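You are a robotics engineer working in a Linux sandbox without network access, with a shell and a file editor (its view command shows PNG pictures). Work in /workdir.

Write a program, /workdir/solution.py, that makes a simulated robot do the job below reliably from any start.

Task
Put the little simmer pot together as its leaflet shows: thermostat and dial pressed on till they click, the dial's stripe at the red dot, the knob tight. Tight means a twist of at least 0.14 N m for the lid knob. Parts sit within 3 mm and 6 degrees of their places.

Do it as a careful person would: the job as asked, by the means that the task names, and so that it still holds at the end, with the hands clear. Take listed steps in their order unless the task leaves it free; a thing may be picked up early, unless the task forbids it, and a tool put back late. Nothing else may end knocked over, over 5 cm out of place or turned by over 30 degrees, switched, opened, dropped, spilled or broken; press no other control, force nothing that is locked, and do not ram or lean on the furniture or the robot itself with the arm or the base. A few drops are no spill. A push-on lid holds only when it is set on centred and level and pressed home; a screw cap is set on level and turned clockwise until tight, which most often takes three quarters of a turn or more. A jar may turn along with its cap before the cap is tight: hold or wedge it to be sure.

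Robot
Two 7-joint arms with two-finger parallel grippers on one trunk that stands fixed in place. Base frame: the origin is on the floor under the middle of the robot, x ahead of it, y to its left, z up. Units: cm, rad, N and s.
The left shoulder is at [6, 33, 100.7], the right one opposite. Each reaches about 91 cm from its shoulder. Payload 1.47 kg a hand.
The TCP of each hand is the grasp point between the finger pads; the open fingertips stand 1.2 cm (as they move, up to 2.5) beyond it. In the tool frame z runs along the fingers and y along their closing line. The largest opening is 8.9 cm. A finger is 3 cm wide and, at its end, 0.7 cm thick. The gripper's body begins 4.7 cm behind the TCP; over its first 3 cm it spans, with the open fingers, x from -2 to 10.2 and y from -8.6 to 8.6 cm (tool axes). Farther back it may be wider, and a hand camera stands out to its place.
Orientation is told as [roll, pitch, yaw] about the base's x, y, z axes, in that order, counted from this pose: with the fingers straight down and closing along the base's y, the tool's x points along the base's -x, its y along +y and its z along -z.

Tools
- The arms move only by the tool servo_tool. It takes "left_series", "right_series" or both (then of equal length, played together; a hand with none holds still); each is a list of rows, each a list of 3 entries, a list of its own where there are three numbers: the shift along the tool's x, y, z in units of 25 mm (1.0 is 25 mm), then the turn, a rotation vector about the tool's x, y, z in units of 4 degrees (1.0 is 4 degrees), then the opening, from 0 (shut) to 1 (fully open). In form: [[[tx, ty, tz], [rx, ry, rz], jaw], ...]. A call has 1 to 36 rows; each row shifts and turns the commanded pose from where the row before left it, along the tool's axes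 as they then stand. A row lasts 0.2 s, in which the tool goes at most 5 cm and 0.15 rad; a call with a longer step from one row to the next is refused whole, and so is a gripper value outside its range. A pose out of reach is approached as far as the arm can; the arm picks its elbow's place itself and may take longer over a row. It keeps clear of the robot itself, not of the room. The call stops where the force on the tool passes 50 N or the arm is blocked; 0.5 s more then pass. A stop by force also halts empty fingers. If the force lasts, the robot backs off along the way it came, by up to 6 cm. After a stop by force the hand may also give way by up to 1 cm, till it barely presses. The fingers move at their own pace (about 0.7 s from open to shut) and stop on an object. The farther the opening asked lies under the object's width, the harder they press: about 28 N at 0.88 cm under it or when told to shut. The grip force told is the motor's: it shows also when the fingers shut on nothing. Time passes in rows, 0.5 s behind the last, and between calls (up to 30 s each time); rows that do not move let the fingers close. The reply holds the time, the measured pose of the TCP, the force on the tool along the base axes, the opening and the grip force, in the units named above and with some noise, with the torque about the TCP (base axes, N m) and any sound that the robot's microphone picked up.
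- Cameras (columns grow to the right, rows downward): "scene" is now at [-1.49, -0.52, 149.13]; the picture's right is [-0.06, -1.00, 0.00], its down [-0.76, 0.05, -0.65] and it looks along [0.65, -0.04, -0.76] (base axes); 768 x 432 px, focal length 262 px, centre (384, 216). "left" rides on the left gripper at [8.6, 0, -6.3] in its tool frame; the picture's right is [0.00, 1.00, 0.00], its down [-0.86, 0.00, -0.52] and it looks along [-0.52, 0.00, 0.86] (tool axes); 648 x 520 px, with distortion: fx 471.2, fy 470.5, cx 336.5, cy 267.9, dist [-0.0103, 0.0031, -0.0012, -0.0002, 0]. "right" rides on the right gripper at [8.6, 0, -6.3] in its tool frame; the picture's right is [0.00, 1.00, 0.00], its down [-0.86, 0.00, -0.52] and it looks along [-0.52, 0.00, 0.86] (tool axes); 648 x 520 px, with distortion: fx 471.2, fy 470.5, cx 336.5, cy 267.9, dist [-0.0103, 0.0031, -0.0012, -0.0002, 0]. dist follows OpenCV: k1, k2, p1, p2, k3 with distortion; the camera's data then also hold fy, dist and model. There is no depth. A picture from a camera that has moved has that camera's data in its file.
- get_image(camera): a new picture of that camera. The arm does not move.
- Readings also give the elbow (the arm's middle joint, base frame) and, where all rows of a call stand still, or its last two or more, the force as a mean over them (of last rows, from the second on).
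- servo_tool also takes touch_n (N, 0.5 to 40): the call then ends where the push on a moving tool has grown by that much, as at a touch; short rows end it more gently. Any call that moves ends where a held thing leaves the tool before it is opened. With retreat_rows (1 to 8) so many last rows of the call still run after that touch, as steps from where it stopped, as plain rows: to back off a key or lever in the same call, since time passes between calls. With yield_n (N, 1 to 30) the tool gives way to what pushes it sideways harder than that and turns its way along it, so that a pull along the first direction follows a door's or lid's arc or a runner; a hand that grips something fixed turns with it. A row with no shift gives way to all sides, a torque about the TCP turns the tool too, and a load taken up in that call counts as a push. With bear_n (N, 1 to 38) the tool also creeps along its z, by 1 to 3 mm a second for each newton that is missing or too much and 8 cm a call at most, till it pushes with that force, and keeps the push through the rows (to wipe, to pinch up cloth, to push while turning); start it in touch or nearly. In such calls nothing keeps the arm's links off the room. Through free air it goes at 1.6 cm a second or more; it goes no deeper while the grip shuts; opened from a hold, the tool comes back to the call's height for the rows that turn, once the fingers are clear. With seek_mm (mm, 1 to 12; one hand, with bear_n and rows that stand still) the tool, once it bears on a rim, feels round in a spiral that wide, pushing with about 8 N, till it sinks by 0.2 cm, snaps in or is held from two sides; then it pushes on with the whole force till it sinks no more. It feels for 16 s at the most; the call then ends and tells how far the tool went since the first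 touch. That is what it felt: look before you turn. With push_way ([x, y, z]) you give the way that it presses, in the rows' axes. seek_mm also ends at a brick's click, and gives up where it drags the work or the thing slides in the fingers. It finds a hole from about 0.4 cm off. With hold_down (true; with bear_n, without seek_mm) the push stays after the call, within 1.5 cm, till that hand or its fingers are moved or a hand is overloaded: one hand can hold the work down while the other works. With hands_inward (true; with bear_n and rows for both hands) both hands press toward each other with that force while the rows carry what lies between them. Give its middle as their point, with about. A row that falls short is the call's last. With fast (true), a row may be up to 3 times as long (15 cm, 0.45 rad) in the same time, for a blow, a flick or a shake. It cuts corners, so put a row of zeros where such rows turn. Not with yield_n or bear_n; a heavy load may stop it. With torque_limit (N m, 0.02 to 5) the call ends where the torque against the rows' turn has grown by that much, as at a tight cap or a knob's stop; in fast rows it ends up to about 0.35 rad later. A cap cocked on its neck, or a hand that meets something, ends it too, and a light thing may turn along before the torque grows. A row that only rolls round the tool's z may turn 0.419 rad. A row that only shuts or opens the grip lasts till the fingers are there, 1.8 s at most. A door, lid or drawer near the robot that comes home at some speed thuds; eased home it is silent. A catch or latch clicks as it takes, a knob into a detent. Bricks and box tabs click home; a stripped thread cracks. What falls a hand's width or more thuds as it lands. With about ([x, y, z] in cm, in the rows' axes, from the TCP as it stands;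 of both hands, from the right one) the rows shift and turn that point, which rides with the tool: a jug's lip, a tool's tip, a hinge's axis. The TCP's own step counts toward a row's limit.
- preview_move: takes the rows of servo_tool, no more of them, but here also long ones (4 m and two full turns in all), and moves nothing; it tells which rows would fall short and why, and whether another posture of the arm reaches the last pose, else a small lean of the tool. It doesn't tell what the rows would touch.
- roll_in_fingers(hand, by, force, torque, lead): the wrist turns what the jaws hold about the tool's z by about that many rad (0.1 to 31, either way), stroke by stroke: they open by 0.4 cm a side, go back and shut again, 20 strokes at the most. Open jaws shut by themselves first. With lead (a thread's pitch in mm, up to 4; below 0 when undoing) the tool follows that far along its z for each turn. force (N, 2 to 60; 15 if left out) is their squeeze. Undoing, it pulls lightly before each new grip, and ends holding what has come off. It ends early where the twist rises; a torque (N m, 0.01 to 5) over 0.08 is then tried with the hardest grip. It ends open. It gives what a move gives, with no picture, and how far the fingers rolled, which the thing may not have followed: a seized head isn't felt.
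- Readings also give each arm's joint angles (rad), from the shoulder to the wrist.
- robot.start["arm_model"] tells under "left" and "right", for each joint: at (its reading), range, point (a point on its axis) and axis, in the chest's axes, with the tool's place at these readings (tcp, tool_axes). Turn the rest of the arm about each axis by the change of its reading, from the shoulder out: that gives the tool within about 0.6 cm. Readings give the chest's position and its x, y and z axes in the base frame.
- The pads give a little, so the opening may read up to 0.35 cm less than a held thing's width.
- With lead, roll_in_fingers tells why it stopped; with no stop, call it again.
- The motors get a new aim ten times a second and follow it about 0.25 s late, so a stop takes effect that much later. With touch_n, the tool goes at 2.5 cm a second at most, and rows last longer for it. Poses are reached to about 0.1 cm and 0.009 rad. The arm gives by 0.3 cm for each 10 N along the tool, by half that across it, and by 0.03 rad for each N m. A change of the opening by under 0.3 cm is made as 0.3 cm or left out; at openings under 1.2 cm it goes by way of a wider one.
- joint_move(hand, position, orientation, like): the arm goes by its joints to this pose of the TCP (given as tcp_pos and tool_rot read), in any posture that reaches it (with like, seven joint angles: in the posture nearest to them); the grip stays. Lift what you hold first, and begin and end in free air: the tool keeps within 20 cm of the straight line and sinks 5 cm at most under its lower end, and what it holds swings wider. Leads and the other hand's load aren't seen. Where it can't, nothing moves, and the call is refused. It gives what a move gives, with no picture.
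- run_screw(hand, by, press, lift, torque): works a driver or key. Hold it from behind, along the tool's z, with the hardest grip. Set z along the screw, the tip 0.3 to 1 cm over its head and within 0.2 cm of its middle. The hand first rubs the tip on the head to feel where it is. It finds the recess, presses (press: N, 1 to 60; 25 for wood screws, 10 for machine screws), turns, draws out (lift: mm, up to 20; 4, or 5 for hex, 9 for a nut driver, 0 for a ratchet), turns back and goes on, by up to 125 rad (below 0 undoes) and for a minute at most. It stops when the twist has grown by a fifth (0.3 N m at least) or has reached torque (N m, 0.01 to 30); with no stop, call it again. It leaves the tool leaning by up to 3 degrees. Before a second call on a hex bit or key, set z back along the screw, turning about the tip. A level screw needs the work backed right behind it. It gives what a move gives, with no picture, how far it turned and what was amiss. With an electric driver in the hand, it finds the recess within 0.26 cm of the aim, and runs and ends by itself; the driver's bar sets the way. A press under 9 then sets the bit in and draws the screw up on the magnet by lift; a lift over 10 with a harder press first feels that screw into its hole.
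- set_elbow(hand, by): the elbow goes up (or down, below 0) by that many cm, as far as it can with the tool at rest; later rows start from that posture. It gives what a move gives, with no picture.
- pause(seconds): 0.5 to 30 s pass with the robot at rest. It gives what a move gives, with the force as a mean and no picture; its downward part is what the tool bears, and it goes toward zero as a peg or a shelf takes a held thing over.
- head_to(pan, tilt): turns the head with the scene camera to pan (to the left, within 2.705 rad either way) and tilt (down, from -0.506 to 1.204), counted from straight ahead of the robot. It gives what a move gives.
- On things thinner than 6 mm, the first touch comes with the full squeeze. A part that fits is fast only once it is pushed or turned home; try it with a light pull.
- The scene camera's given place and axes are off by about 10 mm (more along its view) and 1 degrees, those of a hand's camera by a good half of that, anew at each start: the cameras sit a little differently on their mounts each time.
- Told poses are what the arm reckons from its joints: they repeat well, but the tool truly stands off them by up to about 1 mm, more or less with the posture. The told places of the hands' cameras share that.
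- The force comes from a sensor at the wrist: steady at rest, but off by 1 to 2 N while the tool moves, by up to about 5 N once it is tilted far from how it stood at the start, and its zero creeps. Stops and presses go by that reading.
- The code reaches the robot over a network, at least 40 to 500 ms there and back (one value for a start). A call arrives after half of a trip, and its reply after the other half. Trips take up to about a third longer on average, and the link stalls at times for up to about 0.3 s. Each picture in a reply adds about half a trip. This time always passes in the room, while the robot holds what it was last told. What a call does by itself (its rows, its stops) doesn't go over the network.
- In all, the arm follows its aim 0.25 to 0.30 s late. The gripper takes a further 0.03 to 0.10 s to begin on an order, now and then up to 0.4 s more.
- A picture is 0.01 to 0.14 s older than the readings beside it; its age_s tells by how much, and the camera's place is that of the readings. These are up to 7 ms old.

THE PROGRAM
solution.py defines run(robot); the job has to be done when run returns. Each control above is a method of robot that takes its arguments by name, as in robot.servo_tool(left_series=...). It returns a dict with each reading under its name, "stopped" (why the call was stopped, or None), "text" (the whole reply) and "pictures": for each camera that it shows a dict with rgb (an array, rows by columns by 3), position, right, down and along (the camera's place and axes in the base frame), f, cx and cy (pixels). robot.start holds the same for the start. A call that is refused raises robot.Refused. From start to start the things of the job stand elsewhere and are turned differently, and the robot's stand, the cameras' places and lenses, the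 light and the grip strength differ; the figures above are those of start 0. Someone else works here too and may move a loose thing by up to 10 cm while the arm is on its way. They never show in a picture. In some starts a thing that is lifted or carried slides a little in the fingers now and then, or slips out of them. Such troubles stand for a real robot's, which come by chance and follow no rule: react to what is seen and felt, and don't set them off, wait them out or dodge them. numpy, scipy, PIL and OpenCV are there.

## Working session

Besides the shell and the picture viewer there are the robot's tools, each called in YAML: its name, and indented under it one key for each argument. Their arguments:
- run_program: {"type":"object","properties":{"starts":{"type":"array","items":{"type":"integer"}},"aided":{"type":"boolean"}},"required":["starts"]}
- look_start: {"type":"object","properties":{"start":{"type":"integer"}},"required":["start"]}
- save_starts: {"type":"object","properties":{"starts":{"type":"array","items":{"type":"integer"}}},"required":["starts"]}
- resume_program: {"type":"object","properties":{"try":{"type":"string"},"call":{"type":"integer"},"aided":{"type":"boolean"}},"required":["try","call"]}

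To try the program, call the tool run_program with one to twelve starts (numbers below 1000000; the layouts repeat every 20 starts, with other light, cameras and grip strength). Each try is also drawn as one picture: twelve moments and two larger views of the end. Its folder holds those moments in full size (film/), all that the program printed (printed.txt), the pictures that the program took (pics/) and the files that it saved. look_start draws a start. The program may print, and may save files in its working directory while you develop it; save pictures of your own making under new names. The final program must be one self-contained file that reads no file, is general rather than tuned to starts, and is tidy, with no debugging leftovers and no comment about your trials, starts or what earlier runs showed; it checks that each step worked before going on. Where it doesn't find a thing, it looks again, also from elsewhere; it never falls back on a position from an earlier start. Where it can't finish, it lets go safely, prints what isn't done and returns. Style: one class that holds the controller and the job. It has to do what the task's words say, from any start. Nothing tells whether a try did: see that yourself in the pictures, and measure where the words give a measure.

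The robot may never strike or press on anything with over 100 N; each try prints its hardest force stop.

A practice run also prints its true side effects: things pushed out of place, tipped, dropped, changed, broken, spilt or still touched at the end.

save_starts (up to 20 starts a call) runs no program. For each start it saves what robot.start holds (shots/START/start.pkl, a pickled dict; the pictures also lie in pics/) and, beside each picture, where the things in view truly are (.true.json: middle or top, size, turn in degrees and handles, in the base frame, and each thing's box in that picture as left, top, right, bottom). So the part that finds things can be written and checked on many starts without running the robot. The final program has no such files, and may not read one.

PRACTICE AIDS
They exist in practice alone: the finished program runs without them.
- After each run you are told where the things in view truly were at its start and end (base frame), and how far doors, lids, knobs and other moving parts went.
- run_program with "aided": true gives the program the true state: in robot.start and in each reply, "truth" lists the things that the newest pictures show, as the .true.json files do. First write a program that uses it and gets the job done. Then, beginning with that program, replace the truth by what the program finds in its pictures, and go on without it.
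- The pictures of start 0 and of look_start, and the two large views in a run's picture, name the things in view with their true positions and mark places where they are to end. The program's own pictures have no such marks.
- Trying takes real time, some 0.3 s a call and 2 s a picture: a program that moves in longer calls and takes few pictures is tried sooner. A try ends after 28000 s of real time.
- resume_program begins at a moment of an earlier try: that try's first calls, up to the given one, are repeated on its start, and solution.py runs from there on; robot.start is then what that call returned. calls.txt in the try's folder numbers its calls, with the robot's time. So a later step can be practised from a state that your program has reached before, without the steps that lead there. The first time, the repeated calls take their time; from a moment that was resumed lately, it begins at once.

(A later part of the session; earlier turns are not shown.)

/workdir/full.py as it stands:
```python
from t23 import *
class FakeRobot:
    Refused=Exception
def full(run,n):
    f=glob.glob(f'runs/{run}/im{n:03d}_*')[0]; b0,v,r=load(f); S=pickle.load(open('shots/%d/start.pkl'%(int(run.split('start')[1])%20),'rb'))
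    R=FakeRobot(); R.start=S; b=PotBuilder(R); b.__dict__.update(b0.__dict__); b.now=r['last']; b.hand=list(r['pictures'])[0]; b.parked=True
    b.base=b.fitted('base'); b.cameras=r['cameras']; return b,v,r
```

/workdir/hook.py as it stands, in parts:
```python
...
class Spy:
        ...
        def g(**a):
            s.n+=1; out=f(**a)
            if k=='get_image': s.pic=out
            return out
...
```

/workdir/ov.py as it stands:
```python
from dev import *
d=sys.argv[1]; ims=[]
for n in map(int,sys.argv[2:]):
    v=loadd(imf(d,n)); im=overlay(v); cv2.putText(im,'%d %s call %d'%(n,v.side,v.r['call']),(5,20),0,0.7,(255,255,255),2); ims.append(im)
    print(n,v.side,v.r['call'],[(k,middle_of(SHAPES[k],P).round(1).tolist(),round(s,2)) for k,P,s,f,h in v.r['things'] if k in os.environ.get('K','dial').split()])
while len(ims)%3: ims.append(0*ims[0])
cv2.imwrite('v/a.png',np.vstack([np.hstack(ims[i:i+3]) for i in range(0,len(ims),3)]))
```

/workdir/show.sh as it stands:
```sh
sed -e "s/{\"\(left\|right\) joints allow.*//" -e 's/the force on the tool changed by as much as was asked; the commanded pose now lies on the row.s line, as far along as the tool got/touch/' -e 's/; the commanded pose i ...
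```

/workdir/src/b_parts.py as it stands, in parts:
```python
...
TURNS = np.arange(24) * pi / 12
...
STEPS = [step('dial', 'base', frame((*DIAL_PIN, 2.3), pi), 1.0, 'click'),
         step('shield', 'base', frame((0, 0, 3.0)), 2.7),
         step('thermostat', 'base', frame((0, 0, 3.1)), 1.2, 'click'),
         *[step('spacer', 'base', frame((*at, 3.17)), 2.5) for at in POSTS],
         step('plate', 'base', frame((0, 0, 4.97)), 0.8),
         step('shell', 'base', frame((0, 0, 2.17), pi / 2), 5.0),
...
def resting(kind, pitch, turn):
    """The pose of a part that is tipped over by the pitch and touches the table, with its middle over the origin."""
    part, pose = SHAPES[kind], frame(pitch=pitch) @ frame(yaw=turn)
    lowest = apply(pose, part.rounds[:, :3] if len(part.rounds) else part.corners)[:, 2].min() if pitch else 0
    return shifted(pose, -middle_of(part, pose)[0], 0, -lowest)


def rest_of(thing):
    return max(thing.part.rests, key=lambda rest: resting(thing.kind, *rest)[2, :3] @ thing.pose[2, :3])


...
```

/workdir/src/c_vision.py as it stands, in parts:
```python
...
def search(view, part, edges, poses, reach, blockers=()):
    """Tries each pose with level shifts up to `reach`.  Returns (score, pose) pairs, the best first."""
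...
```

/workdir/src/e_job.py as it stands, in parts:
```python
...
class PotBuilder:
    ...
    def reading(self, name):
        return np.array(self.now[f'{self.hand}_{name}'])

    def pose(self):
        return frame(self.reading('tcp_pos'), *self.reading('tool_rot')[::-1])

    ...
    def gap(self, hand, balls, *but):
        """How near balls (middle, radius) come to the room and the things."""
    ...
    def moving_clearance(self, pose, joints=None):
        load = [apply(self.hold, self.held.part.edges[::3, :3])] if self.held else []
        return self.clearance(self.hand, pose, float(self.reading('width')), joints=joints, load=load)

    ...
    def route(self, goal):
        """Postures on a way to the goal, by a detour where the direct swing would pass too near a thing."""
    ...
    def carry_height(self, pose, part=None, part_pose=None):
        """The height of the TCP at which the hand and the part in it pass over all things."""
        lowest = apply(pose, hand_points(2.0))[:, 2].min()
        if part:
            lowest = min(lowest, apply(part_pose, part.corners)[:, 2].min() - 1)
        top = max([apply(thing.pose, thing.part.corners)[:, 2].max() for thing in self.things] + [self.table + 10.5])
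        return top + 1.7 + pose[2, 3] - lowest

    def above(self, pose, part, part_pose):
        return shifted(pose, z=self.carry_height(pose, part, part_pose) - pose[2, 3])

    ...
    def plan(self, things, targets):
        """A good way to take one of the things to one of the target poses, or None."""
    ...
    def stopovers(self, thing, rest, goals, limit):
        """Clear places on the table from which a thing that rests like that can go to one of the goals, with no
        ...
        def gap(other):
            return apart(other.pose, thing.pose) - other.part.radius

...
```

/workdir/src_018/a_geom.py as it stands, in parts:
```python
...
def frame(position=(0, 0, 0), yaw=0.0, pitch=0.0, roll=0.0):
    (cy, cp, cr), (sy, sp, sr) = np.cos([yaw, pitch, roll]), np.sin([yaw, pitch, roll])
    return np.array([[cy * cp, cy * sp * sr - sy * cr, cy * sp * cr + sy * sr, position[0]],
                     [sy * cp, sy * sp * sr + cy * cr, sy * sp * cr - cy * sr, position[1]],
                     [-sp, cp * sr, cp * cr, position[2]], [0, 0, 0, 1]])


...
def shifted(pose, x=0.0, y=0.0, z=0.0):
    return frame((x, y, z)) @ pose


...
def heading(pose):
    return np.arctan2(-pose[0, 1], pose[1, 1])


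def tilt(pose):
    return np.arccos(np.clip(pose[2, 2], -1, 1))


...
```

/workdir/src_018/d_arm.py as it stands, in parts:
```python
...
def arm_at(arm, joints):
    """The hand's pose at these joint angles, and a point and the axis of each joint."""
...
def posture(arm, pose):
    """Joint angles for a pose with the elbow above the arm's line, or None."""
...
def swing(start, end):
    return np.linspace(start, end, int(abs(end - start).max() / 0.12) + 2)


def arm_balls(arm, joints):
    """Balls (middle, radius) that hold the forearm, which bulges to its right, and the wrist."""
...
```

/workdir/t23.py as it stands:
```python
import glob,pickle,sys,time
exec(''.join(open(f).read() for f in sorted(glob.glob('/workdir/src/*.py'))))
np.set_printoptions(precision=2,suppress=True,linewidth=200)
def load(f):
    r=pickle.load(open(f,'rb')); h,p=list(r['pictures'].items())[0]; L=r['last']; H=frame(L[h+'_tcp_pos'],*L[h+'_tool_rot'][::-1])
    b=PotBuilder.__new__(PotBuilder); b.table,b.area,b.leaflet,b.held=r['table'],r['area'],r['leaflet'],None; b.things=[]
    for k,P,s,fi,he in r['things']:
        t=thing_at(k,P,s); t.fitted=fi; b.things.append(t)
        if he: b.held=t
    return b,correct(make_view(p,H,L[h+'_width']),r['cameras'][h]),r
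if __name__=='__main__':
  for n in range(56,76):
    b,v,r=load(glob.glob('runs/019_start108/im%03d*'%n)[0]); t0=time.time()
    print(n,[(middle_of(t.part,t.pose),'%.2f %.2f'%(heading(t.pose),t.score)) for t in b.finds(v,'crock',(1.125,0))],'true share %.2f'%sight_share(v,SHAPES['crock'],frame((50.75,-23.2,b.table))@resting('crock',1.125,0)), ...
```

```bash
cd /workdir && sh show.sh runs/021_start117 260 | sed -n '1,2p;20,48p'; sed -n '122,140p' runs/021_start117/calls.txt; echo; sh show.sh runs/021_start114 200 | awk '$1>=315 && $1<=470 || !($1+0)' | grep -v rub
```

```text
28 area [21.01 84.76 -48.6 50.9 ] leaflet [64.76 -6.35 74.11 . . -1.15] missing [] [right [.09 -.39 -.04 -.39 .02 -.65] [-. .04 .03] left [-. .25 .19 -.6 -.21 -.3 ] [.02 -.1 .02]]
28 base5010.70 lid54-370.87 spacer36230.85 spacer31210.85 crock50-180.83 spacer28150.79 shell51200.78 handle28-310.73 knob35-290.73 shield60380.71 plate33370.70 handle30-120.70 thermostat3814L0.69 dial35-360.63
88 im 20 hold shield .80 w .44 [-.03 .05 .1 .28 .36 -.37] 
88 im 20 host base .77 [-. .1 .18 . . .35] 
92 lowered shield touch rel base [-.06 .01 3.08 .21 -.06 .02] F [-.2 .3 .7] w .44
97 im 21 host base .74 [-.01 -.04 -.03 . . -.08] 
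97 im 21 inspect shield OK .79 [-.06 -.02 . ] [-.21 .07 .19] 
97 plan thermostat None 1.5s
97 plan thermostat left cost .8 at [38.15 14.49] s0.69 yaw .85>1.57 tilt .00>0.00 2.6s
99 plan thermostat left cost .7 at [38.22 14.56] s0.72 yaw .85>1.57 tilt .00>0.00 2.1s
107 im 23 hold thermostat .78 w 2.6 [-.01 -.03 -. -. . .64] 
111 lowered thermostat touch rel base [-12.66 13.12 1.13 -124.9 5.37 125.18] F [.1 . -.4] w 2.6
114 plan thermostat right cost 5.3 at [36.23 13.16] s0.72 yaw -.00>2.09 tilt .45>0.82 13.6s
119 plan thermostat right cost 4.8 at [36.08 13.29] s0.63 yaw -.00>2.09 tilt .45>0.82 15.6s
127 im 25 hold thermostat .50 w 1.96 [-.52 .06 .25 .61 -. 1.26] 
130 joint_move STOP stopped right hand: the arm was blocked forearm on something outside; the commanded pose is now the measur [35.25 -8.29 89.02 28.84 6.06 -155.35] F [. -.4 . ] w 1.96 HEARD None
stopped right hand: the arm was blocked forearm on something outside
132 servo_tool STOP stopped in row 1 right hand: the arm was blocked [34.87 -6.95 89.34 28.14 4.86 -154.47] F [.3 -.6 .3] w 1.96 HEARD None
132 plan thermostat right cost 4.9 at [36.08 13.29] s0.63 yaw 3.14>1.57 tilt .85>0.42 13.1s
the thermostat does not lie as it was seen
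138 REFUSED joint_move was refused: it found no way there; nothing moved [34.559411922109305 13.210277970124633 90.56] [1.1443564043409815 .20 .0 2.044892688287823 -.59 .79 -1.5728982282703117]
141 lowered thermostat touch rel base [-12.82 13.24 .95 -124.69 5.71 125.1 ] F [.2 -.2 .3] w 1.96
146 plan thermostat right cost 5.1 at [36.83 13.17] s0.52 yaw 3.11>1.57 tilt .85>0.42 11.8s
148 plan thermostat right cost 5.1 at [36.7 13.09] s0.58 yaw 3.12>-0.52 tilt .70>0.57 12.6s
156 im 29 hold thermostat .51 w 1.96 [-. .21 -. 1.19 -.01 -1.43] 
160 lowered thermostat free rel base [-13.47 -13.67 .17 5.11 16.57 -34.49] F [.1 -.3 .2] w 1.96
163 plan thermostat right cost 2.4 at [37.95 -13.71] s0.58 yaw -.52>-0.97 tilt .00>0.00 1.3s
165 plan thermostat right cost 2.6 at [37.33 -13.2 ] s0.66 yaw -.24>-0.97 tilt .00>0.00 1.1s
173 im 31 hold thermostat .54 w 1.96 [-.07 .12 -. -. -. .11] 
178 im 32 hold thermostat .68 w 1.96 [.01 . -.05 -. -. . ] 
178 im 32 host base .56 [.03 -.2 -.19 . . .03] 
122 293.3 s servo_tool
123 294.2 s servo_tool
124 295.1 s servo_tool
125 296.0 s servo_tool
126 297.1 s servo_tool
127 297.3 s get_image
128 298.8 s servo_tool
129 301.1 s servo_tool
130 304.7 s joint_move
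131 305.6 s servo_tool
132 307.7 s servo_tool
133 325.8 s servo_tool
134 328.5 s joint_move
135 328.6 s get_image
136 330.4 s servo_tool
137 331.5 s servo_tool
138 339.7 s servo_tool
139 341.2 s servo_tool
140 348.4 s servo_tool

315 im 55 host shell .72 [.04 . -.05 . . . ] 
315 im 55 inspect handle OK .83 [.07 -.05 .01] [-.12 2.28 -.16] 
315 plan crock right cost 1.4 at [55.98 -27.91] s0.88 yaw 1.65>1.66 tilt .00>0.00 1.0s
317 plan crock right cost 1.4 at [51.8 -25. ] s0.73 yaw 1.57>1.66 tilt .00>0.00 .8s
319 plan crock right cost 1.4 at [51.77 -24.94] s0.75 yaw 1.64>1.66 tilt .00>0.00 .9s
326 im 58 hold crock .55 w 2.08 [-. .21 . -. . -.43] 
331 im 59 hold crock .66 w 2.08 [. -.01 -.08 3.26 -.21 .32] 
331 im 59 host shell .35 [-.69 .71 .06 . . -1.47] 
335 lowered crock touch rel base [.82 .44 6.6 .03 -.38 -74.85] F [-.5 .4 -3.4] w 2.08
344 lowered crock touch rel base [.94 .45 6.34 -.11 .29 -74.91] F [-1. -.5 -3.1] w 2.04
347 im 60 hold crock .62 w 2.04 [-.01 -.09 .04 .41 .77 -.58] 
347 im 60 host shell .37 [-.42 .07 . . . 3.17] 
351 lowered crock touch rel base [.77 .84 6.4 -.43 -.19 -75.19] F [-.9 -.8 -2.4] w 2.04
356 lowered crock touch rel base [.74 .83 5.98 -.06 .34 -75.25] F [-3.8 -2.4 -2. ] w 2.08
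365 im 61 host base .44 [.22 -.36 -. . . -2.47] 
365 im 61 host shell .44 [.4 .25 -. . . -2.47] 
365 im 61 inspect crock BAD .81 [-.16 -.49 -.07] [.14 .05 . ] 
373 im 62 hold crock .63 w 2.08 [-. .07 . -. . -.4 ] 
375 lowered crock touch rel base [.43 .88 5.65 -.18 .08 -73.29] F [-2.3 -.7 -.4] w 2.08
380 im 63 host base .52 [.04 -.04 -. . . .02] 
380 im 63 host shell .52 [.04 .04 -. . . .02] 
380 im 63 inspect crock BAD .80 [-.12 -.47 -.04] [.1 .09 . ] 
388 im 64 hold crock .65 w 2.08 [-. .16 . -. . -.19] 
390 lowered crock touch rel base [.43 .87 5.69 .2 -.26 -73.5 ] F [-1.6 -.4 -.4] w 2.08
395 im 65 host base .53 [.04 -.02 . . . -.01] 
395 im 65 host shell .53 [.02 .03 . . . -.01] 
395 im 65 inspect crock BAD .81 [-.11 -.48 -.09] [.11 .04 . ] 
403 im 66 hold crock .67 w 2.08 [-. .19 -. -. -. -.06] 
405 lowered crock touch rel base [.34 .9 5.62 .09 -.21 -73.44] F [-1.1 -.2 . ] w 2.08
410 im 67 host base .57 [.07 -.04 -. . . -.13] 
410 im 67 host shell .57 [.05 .07 -. . . -.13] 
410 im 67 inspect crock BAD .80 [-.18 -.55 -.07] [.06 .07 . ] 
the crock does not stay in its place
412 plan crock right cost 2.5 at [54.98 -8.07] s0.81 yaw -2.02>-1.98 tilt .00>0.00 .9s
414 plan crock right cost 2.5 at [55.01 -8.03] s0.77 yaw -1.97>-1.98 tilt .00>0.00 .9s
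422 im 70 hold crock .57 w 2.04 [. .03 -. -. . .01] 
427 im 71 hold crock .60 w 2.04 [-. .01 .03 -3.98 -.08 .27] 
427 im 71 host shell .50 [.74 -.75 . . . -.16] 
431 lowered crock touch rel base [.17 .17 5.59 -.1 -.16 -73.14] F [-.1 -.2 -3.2] w 2.04
436 im 72 host shell .83 [.09 -.06 . . . -.62] 
436 im 72 inspect crock OK .77 [-.01 .06 -.08] [-.26 .27 . ] 
436 plan lid right cost 1.8 at [55.59 -48.53] s0.89 yaw -2.01>-1.98 tilt .00>0.00 .8s
438 plan lid right cost 1.8 at [55.6 -48.55] s0.92 yaw -1.94>-1.98 tilt .00>0.00 .9s
446 im 74 hold lid .38 w 2.16 [.02 .08 -. -. -. -.09] 
451 im 75 hold lid .86 w 2.16 [.03 -.01 -.08 -. -. -.02] 
451 im 75 host crock .62 [.05 .06 -.06 . . . ] 
455 lowered lid touch rel base [.19 .05 12.93 -. -. -148.05] F [-.6 -.4 -.2] w 2.16
460 im 76 host crock .84 [-.05 -.03 -.03 . . . ] 
460 im 76 inspect lid OK .94 [-. .05 .01] [-.07 -.14 -. ] 
460 plan knob right cost 1.5 at [39.1 -40.96] s0.69 yaw -2.02>-1.97 tilt .00>0.00 .9s
462 plan knob right cost 1.5 at [39.13 -40.95] s0.72 yaw -2.00>-1.97 tilt .00>0.00 .7s
470 im 78 hold knob .53 w 3.16 [-.06 .05 . . -. .06] 



END []
 
```

```bash
cd /workdir && grep -a "joint_move STOP" runs/021_start117/printed.txt | cut -c1-400; K="crock shell base" python3 ov.py 021_start114 55 56 58 59 60 61 63 71 72; ls runs/021_start117/film
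```

```text
[130 t305] joint_move STOP stopped (right hand): the arm was blocked (forearm on something outside); the commanded pose is now the measur [  35.25   -8.29   89.02   28.84    6.06 -155.35] F [ 0.  -0.4  0. ] w 1.96 HEARD None
55 right 315 [('base', [54.3, -8.6, 76.8], np.float64(0.75)), ('crock', [56.0, -27.9, 78.0], np.float64(0.88)), ('shell', [54.4, -8.7, 81.4], np.float64(0.69))]
56 right 317 [('base', [54.3, -8.6, 76.8], np.float64(0.75)), ('crock', [56.0, -27.9, 78.0], np.float64(0.88)), ('shell', [54.4, -8.8, 81.3], np.float64(0.69))]
58 right 326 [('base', [54.3, -8.6, 76.8], np.float64(0.75)), ('shell', [54.4, -8.8, 81.3], np.float64(0.69)), ('crock', [51.8, -24.9, 78.0], np.float64(0.75))]
59 right 331 [('base', [54.3, -8.6, 76.8], np.float64(0.75)), ('shell', [54.4, -8.8, 81.3], np.float64(0.69)), ('crock', [51.8, -24.9, 78.0], np.float64(0.75))]
60 right 347 [('base', [54.3, -8.6, 76.8], np.float64(0.75)), ('shell', [55.1, -8.0, 81.4], np.float64(0.69)), ('crock', [51.8, -24.9, 78.0], np.float64(0.75))]
61 right 365 [('base', [54.3, -8.6, 76.8], np.float64(0.75)), ('shell', [55.1, -7.6, 81.4], np.float64(0.69)), ('crock', [55.2, -7.8, 83.8], np.float64(0.75))]
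63 right 380 [('base', [54.6, -8.9, 76.8], np.float64(0.75)), ('shell', [55.4, -8.0, 81.4], np.float64(0.69)), ('crock', [55.0, -8.0, 83.6], np.float64(0.81))]
71 right 427 [('base', [54.6, -8.5, 76.8], np.float64(0.75)), ('shell', [55.4, -7.5, 81.4], np.float64(0.69)), ('crock', [55.0, -8.0, 83.6], np.float64(0.77))]
72 right 436 [('base', [54.6, -8.5, 76.8], np.float64(0.75)), ('shell', [54.7, -8.3, 81.4], np.float64(0.69)), ('crock', [54.8, -8.3, 83.5], np.float64(0.77))]
00_0s.png
01_45s.png
02_101s.png
03_140s.png
04_195s.png
05_301s.png
06_400s.png
07_551s.png
08_757s.png
09_983s.png
10_1096s.png
11_1154s.png
```

View /workdir/v/a.png

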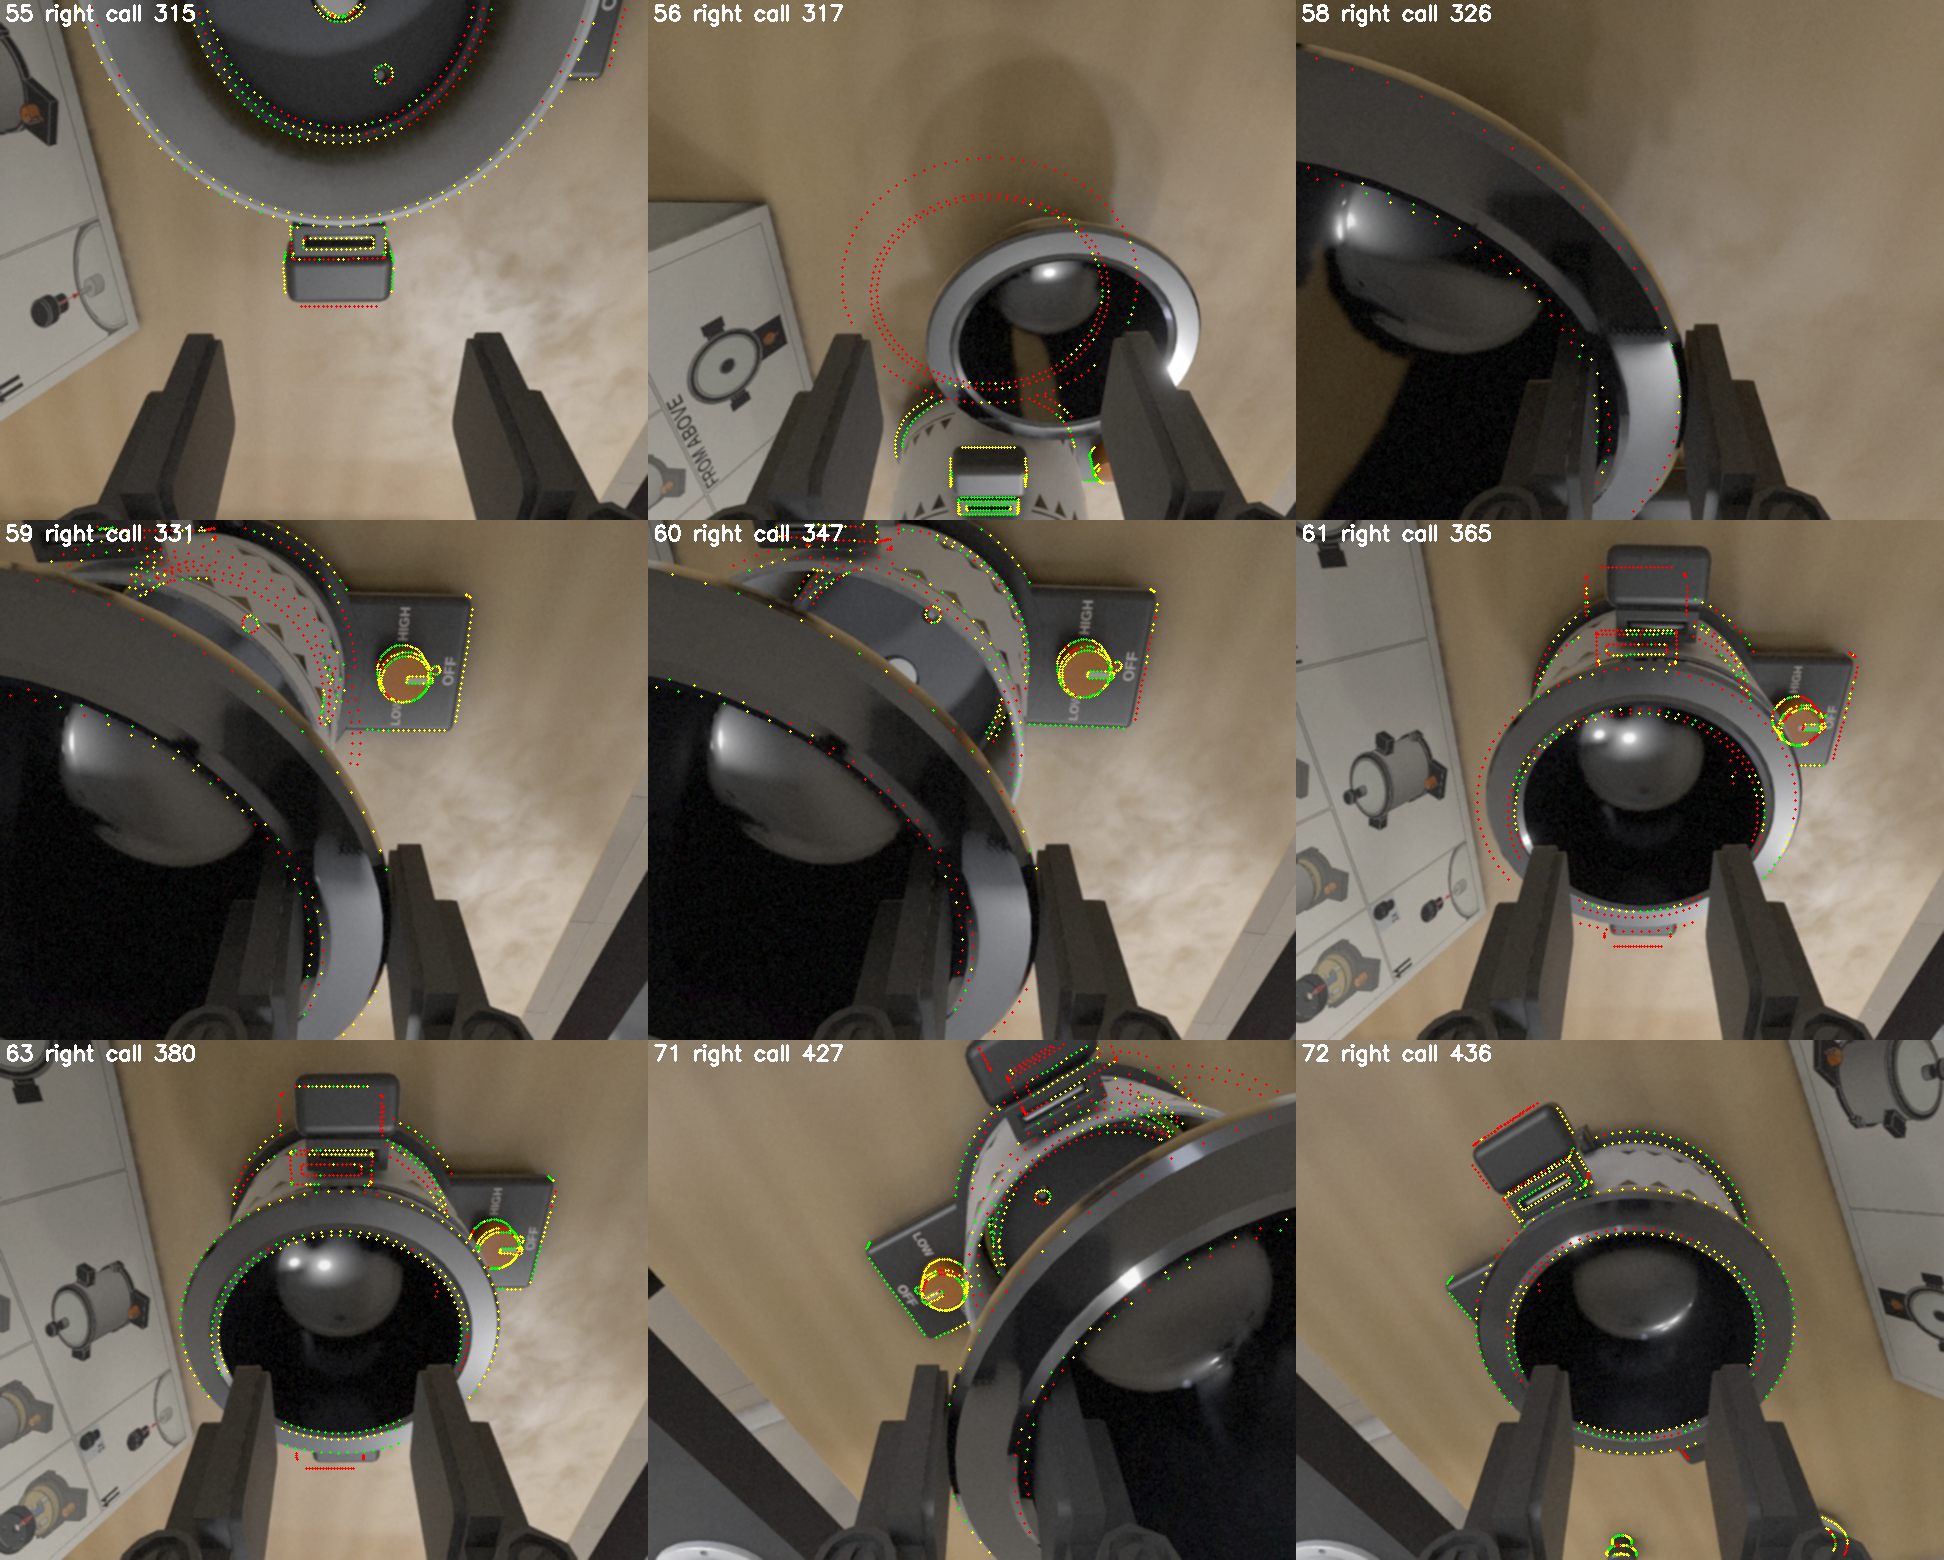

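View /workdir/runs/021_start117/film/05_301s.png

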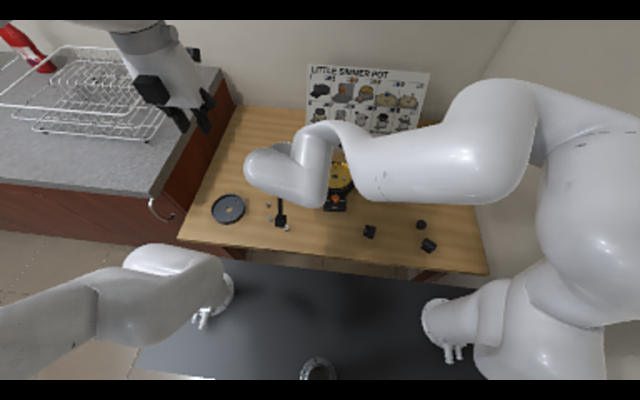

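```bash
cd /workdir && cp solution.py /tmp/dev_021.py && cat > solution.py <<'E'
def run(robot):
    s=robot.start
    print({k:v for k,v in s.items() if k.startswith('right')}); print(s['text'][:900])
    robot.head_to(pan=-1.2,tilt=0.6); robot.get_image(camera='scene')
E
cat > /tmp/t2.py <<'E'
import glob,re,numpy as np
R={}
for f in sorted(glob.glob('/workdir/runs/0{19,21}*/printed.txt'.replace('{19,21}','[12][19]'))):
    for l in open(f,errors='ignore'):
        m=re.search(r'im (\d+) host (\w+) ([\d.]+) \[(.*?)\]',l)
        if m:
            v=np.array(m[4].split(),float); j=np.hypot(*v[:2]); s=float(m[3]); R.setdefault(m[2],[]).append((s,j))
            if s<0.36+0.25*j: print(f.split('/')[3],m[1],m[2],'%.2f jump %.2f'%(s,j),v[5])
for k,v in R.items(): v=np.array(v); print(k,len(v),np.percentile(v[:,0],(1,5,50)).round(2),np.percentile(v[:,1],(50,95,99)).round(2))
E
python3 /tmp/t2.py
```

```text
019_start101 70 shell 0.00 jump 0.00 -0.0
019_start105 73 crock 0.21 jump 0.00 0.0
021_start112 65 crock 0.32 jump 0.00 0.0
021_start114 59 shell 0.35 jump 0.99 -1.47
021_start114 60 shell 0.38 jump 0.43 3.17
021_start114 61 base 0.45 jump 0.42 -2.47
021_start114 61 shell 0.45 jump 0.47 -2.47
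021_start114 71 shell 0.50 jump 1.05 -0.16
base 313 [0.54 0.6  0.76] [0.05 0.2  0.35]
shell 163 [0.37 0.52 0.69] [0.11 0.27 0.67]
crock 32 [0.24 0.36 0.64] [0.06 0.09 0.13]
lid 96 [0.86 0.87 0.92] [0.12 0.3  0.5 ]
```

resume_program:
  try: "021_start117"
  call: 130

```text
start 117: the program ran to its end; ended at 307 s after 2 calls; force stops 0; side effects: mini sensor is still touched; picture: runs/022_start117/film.png
truly, at the start (base frame, cm): simmer pot base middle [46.9, 0.9, 76.8], turned -85.0 degrees; gold heat shield middle [60.3, 37.7, 74.7], turned 93.0 degrees; ceramic spacer middle [28.3, 15.2, 74.9], turned -26.0 degrees; ceramic spacer middle [31.1, 21.4, 74.9], turned 132.0 degrees; ceramic spacer middle [36.5, 23.5, 74.9], turned 54.0 degrees; grey heating plate middle [33.2, 36.6, 75.0], turned 4.0 degrees; white pot shell middle [50.7, 19.9, 79.1], turned -1.0 degrees; black side handle middle [30.4, -12.0, 75.0], turned -106.0 degrees; black side handle middle [27.7, -30.7, 75.0], turned -33.0 degrees; little crock middle [49.4, -18.0, 78.0], turned -88.0 degrees; little glass lid middle [53.7, -37.5, 76.4], turned 151.0 degrees; blue thermostat middle [37.2, 15.4, 75.0], turned 139.0 degrees; lid knob middle [34.6, -28.8, 75.3], turned -117.0 degrees; orange dial middle [34.5, -36.4, 74.9], turned -58.0 degrees; simmer pot leaflet middle [74.3, -6.3, 87.3], turned -91.0 degrees
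truly, at the end (base frame, cm): simmer pot base middle [47.1, 0.9, 76.8], turned -85.0 degrees; gold heat shield middle [49.9, 1.1, 77.7], turned 35.0 degrees; ceramic spacer middle [31.1, 21.4, 74.9], turned 132.0 degrees; ceramic spacer middle [36.5, 23.5, 74.9], turned 54.0 degrees; grey heating plate middle [33.2, 36.6, 75.0], turned 4.0 degrees; white pot shell middle [50.7, 19.9, 79.1], turned -1.0 degrees; black side handle middle [30.4, -12.0, 75.0], turned -106.0 degrees; black side handle middle [27.7, -30.7, 75.0], turned -33.0 degrees; little crock middle [49.4, -18.0, 78.0], turned -88.0 degrees; little glass lid middle [53.7, -37.5, 76.4], turned 151.0 degrees; blue thermostat middle [36.3, -7.8, 86.7], turned -143.0 degrees; lid knob middle [34.6, -28.8, 75.3], turned -117.0 degrees; orange dial middle [40.2, 0.4, 77.1], turned -85.0 degrees; simmer pot leaflet middle [74.3, -6.3, 87.3], turned -91.0 degrees
{'right_tcp_pos': [35.24, -8.27, 89.02], 'right_tool_rot': [-0.005, 0.368, -2.754], 'right_force': [0.0, -0.4, 0.0], 'right_ft_torque': [0.03, 0.0, -0.01], 'right_width': 1.96, 'right_finger_force': 27.8, 'right_joint angles': [0.96, -0.384, -0.264, 2.766, -0.496, 0.438, 0.73], 'right_elbow': [3.5, -38.9, 129.78]}
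t: 304.7
left_tcp_pos: [33.0, 31.01, 114.04]
left_tool_rot: [0.0, 0.004, 3.142]
left_force: [0.0, 0.2, -0.2]
left_ft_torque: [-0.03, 0.0, 0.0]
left_width: 3.84
left_finger_force: 0.1
left_joint angles: [0.082, -0.658, -0.003, 2.114, -0.003, 1.682, 0.079]
left_elbow: [-7.7, 34.2, 127.09]
right_tcp_pos: [35.24, -8.27, 89.02]
right_tool_rot: [-0.005, 0.368, -2.754]
right_force: [0.0, -0.4, 0.0]
right_ft_torque: [0.03, 0.0, -0.01]
right_width: 1.96
right_finger_force: 27.8
right_joint angles: [0.96, -0.384, -0.264, 2.766, -0.496, 0.438, 0.73]
right_elbow: [3.5, -38.9, 129.78]
the right forearm leant on something, up to 34 N
chest position: [0.01, 0.04, 100.71]
chest axes: [[1.0, -0.0001, -0.0001], [0.0001, 1.0, -0.0005], [0.0001, 0.0005, 1.0]]
head pan, tilt: [0.113, 1.033]
stops so far: 1
stopped (right hand): the arm was blocked (forearm on something outside); the commanded pose is now the
```

```bash
cd /workdir && cp /tmp/dev_021.py solution.py; cat > /tmp/t3.py <<'E'
from full import *
b,v,r=full('021_start117',25); arm=b.arms['right']; print(b.reading('joint angles'),b.pose()[:3,3])
q=np.array([0.96, -0.384, -0.264, 2.766, -0.496, 0.438, 0.73]); P,pts,ax=arm_at(arm,q); print(P[:3,3],pts); print(arm_balls(arm,q)); print(b.gap('right',arm_balls(arm,q)),posture(arm,P))
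_,_,r2=full('021_start117',26); print(r2['last']['right_joint angles'],r2['last']['right_tcp_pos'])
E
./py /tmp/t3.py
```

```text
[ 1.23  0.46 -0.13  2.09 -0.77  0.51 -1.35] [33.97 13.28 77.34]
[35.3  -8.33 89.03] [[  6.   -32.99 100.69]
 [  6.   -32.99 100.69]
 [ -0.3  -41.98 127.86]
 [  3.53 -38.92 129.76]
 [ 24.14 -18.47 110.  ]
 [ 24.14 -18.47 110.  ]
 [ 30.33 -10.44 103.01]]
[[  7.5  -43.51 129.16   7.  ]
 [ 17.03 -32.38 119.4    7.  ]
 [  3.53 -38.92 129.76   7.  ]
 [ 13.83 -28.7  119.88   7.  ]
 [ 24.14 -18.47 110.     7.  ]
 [ 29.67 -10.71 104.89   5.  ]
 [ 27.35 -11.7  111.43   5.5 ]]
-2.2028782018105524 [ 0.72 -0.38  0.    2.78 -0.29  0.4   0.58]
[1.396, 0.215, 0.026, 2.169, -1.112, 0.986, 2.187] [27.75, 13.29, 89.1]
```

View /workdir/runs/022_start117/film.png

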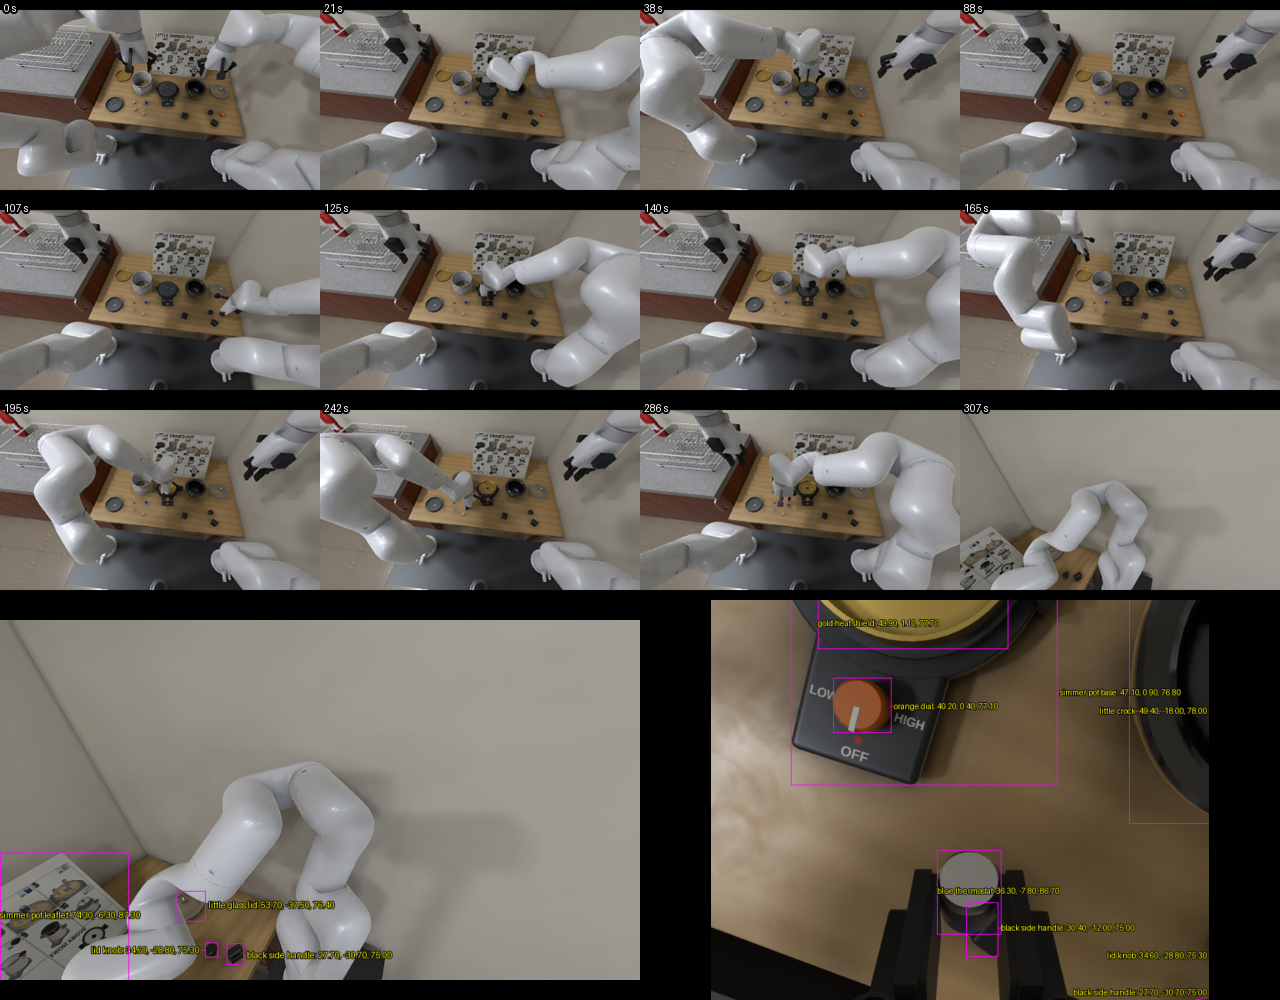

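```bash
cd /workdir && cat > /tmp/t4.py <<'E'
from full import *
b,v,r=full('021_start117',25); arm=b.arms['right']; b.hold=r['hold']; t=b.held; b.held=None; b.width=2
seats=[b.base.pose@STEPS[2].seat@frame(yaw=y) for y in TURNS]
rest=rest_of(t); goals=[place @ resting(t.kind, share * t.part.lean, rest[1]) for place in b.stopovers(t, (0, rest[1]), seats, 4.7) for share in (0, 0.5, 1)]
w=b.plan([t],goals); b.held=t; g=w.target@inv(b.hold); print(g[:3,3],heading(g),tilt(g))
P=b.pose(); P=shifted(P,z=b.carry_height(P,t.part,P@b.hold)-P[2,3]); print(P[:3,3],posture(arm,P))
b.now=dict(b.now); b.now['right_joint angles']=posture(arm,P); b.now['right_tcp_pos']=P[:3,3]
R=b.route(b.above(g,t.part,w.target)); print(R)
for q in swing(posture(arm,P),R[0])[::3]: print(q,arm_at(arm,q)[0][:3,3],'%.1f'%b.moving_clearance(arm_at(arm,q)[0],q))
print(r['last'].keys()); S=pickle.load(open('shots/17/start.pkl','rb')); print(S['arm_model']['right']['range'])
E
./py /tmp/t4.py
```

```text
[ 34.   -21.19  77.13] 2.0957561993285267 0.8218023322585342
[33.97 13.28 90.54] [ 1.15  0.2   0.    2.06 -0.6   0.78 -1.58]
[array([ 0.92, -0.25,  0.  ,  2.62, -0.78,  1.28,  2.4 ])]
[ 1.15  0.2   0.    2.06 -0.6   0.78 -1.58] [33.99 13.26 90.57] 3.0
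[ 1.13  0.16  0.    2.11 -0.61  0.83 -1.23] [34.59 10.24 90.37] 3.0
[ 1.11  0.12  0.    2.16 -0.63  0.87 -0.88] [35.08  7.19 90.2 ] 3.0
[ 1.09  0.08  0.    2.21 -0.65  0.91 -0.53] [35.45  4.11 90.07] 3.0
[ 1.07  0.04  0.    2.26 -0.66  0.96 -0.18] [35.71  1.02 89.97] 3.0
[ 1.05 -0.    0.    2.31 -0.68  1.    0.17] [35.84 -2.07 89.91] 3.0
[ 1.03 -0.04  0.    2.36 -0.7   1.04  0.53] [35.86 -5.17 89.88] 3.0
[ 1.01 -0.08  0.    2.41 -0.71  1.09  0.88] [35.76 -8.25 89.89] 3.0
[ 0.99 -0.12  0.    2.46 -0.73  1.13  1.23] [ 35.54 -11.3   89.93] 3.0
[ 0.97 -0.16  0.    2.51 -0.74  1.18  1.58] [ 35.21 -14.32  90.  ] 3.0
[ 0.95 -0.2   0.    2.56 -0.76  1.22  1.93] [ 34.77 -17.3   90.1 ] 3.0
[ 0.93 -0.24  0.    2.61 -0.78  1.26  2.28] [ 34.21 -20.23  90.24] 3.0
dict_keys(['stopped', 'text', 't', 'left_tcp_pos', 'left_tool_rot', 'left_force', 'left_mean force', 'left_ft_torque', 'left_width', 'left_finger_force', 'left_joint angles', 'left_elbow', 'right_tcp_pos', 'right_tool_rot', 'right_force', 'right_mean force', 'right_ft_torque', 'right_width', 'right_finger_force', 'right_joint angles', 'right_elbow', "right joints allow a turn about the tool's z of", 'chest position', 'chest axes', 'head pan, tilt'])
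[[-3.05433, 3.05433], [-2.02458, 2.05949], [-3.05433, 3.05433], [-0.05236, 3.15905], [-3.05433, 3.05433], [-1.65806, 3.10669], [-3.05433, 3.05433]]
```

```bash
cd /workdir && grep -a -l "blocked" runs/01[5-9]*/printed.txt runs/02*/printed.txt; grep -a -c "REFUSED" runs/019*/printed.txt runs/021*/printed.txt | grep -v ":0"; grep -a "REFUSED" runs/01[789]*/printed.txt | cut -c1-260 | head -20
```

```text
runs/018_start62/printed.txt
runs/018_start64/printed.txt
runs/018_start67/printed.txt
runs/021_start117/printed.txt
runs/022_start117/printed.txt
runs/019_start106/printed.txt:1
runs/021_start117/printed.txt:1
runs/019_start106/printed.txt:[101 t237] REFUSED joint_move was refused: it found no way there; nothing moved [50.12574623291296, 11.574622101114485, 89.50477004664806] [0.8345847832448536, 0.17544069453064493, 0.0, 2.3403193757667107, -1.4558356553435234, 1.0
```

```bash
cd /workdir && grep -a "blocked" runs/018*/printed.txt | cut -c1-300;  sh show.sh runs/019_start106 220 | grep -B6 -A2 REFUSED
```

```text
runs/018_start62/printed.txt:[161 t389] servo_tool STOP stopped in row 6 (right hand): the arm was blocked (forearm on something outside); the commanded pose is now t [ 38.15 -21.43  89.13  -0.57 -14.37 135.42] F [ 0.  -0.6 -0.8] w 3.17 HEARD None
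runs/018_start62/printed.txt:[161 t389] EXP upset failed stopped in row 6 (right hand): the arm was blocked (forearm on something outside); the commanded pose is now the measured one
runs/018_start64/printed.txt:[204 t479] servo_tool STOP stopped in row 1 (right hand): the arm was blocked (forearm on something outside); the commanded pose is now t [ 32.87 -12.72  88.57  11.25  20.14 -60.14] F [-0.8  0.2 -0.3] w 0.0 HEARD None
runs/018_start64/printed.txt:[204 t479] EXP upset failed stopped in row 1 (right hand): the arm was blocked (forearm on something outside); the commanded pose is now the measured one
runs/018_start67/printed.txt:[45 t115] servo_tool STOP stopped in row 30 (left hand): the arm was blocked; the commanded pose is now the measured one [ 39.06  12.06  87.37   1.05  -1.93 -82.89] F [ 1.   0.9 -0.3] w 1.99 HEARD None
runs/018_start67/printed.txt:[45 t115] EXP upset failed stopped in row 30 (left hand): the arm was blocked; the commanded pose is now the measured one
runs/018_start67/printed.txt:[47 t117] servo_tool STOP stopped in row 1 (left hand): the arm was blocked; the commanded pose is now the measured one [ 39.07  12.16  87.65   0.97  -2.03 -82.94] F [-0.2 -0.3 -0.2] w 1.99 HEARD None
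runs/018_start67/printed.txt:<run_path>.Setback: stopped in row 30 (left hand): the arm was blocked; the commanded pose is now the measured one
runs/018_start67/printed.txt:<run_path>.Setback: stopped in row 1 (left hand): the arm was blocked; the commanded pose is now the measured one
83 lowered shield touch rel base [.02 -.1 3.08 -.04 -.32 -.44] F [. .2 .2] w .45
88 im 21 host base .69 [.06 -.01 .02 . . -.09] 
88 im 21 inspect shield OK .74 [.03 -.11 .05] [-.13 -.19 -.07] 
88 plan thermostat left cost 4.9 at [52.99 13.58] s0.83 yaw 1.44>-2.62 tilt .15>1.12 48.4s
90 plan thermostat left cost 4.9 at [52.81 13.57] s0.66 yaw 1.45>-2.62 tilt .15>1.12 25.8s
98 im 23 hold thermostat .70 w 1.99 [-.04 .05 .06 -.04 -.02 -.36] 
101 REFUSED joint_move was refused: it found no way there; nothing moved [50.12 11.574622101114485 89.50477004664806] [.83 .17 .0 2.3403193757667107 -1.4558356553435234 1.0935785825002746 2.4408326001695926]
103 lowered thermostat free rel base [-11.17 12.89 .28 -3.71 16.52 24.98] F [-.7 .3 2.4] w 1.99
106 plan thermostat left cost 3.0 at [51.57 12.35] s0.66 yaw -2.62>-3.05 tilt .00>0.00 1.8s
```

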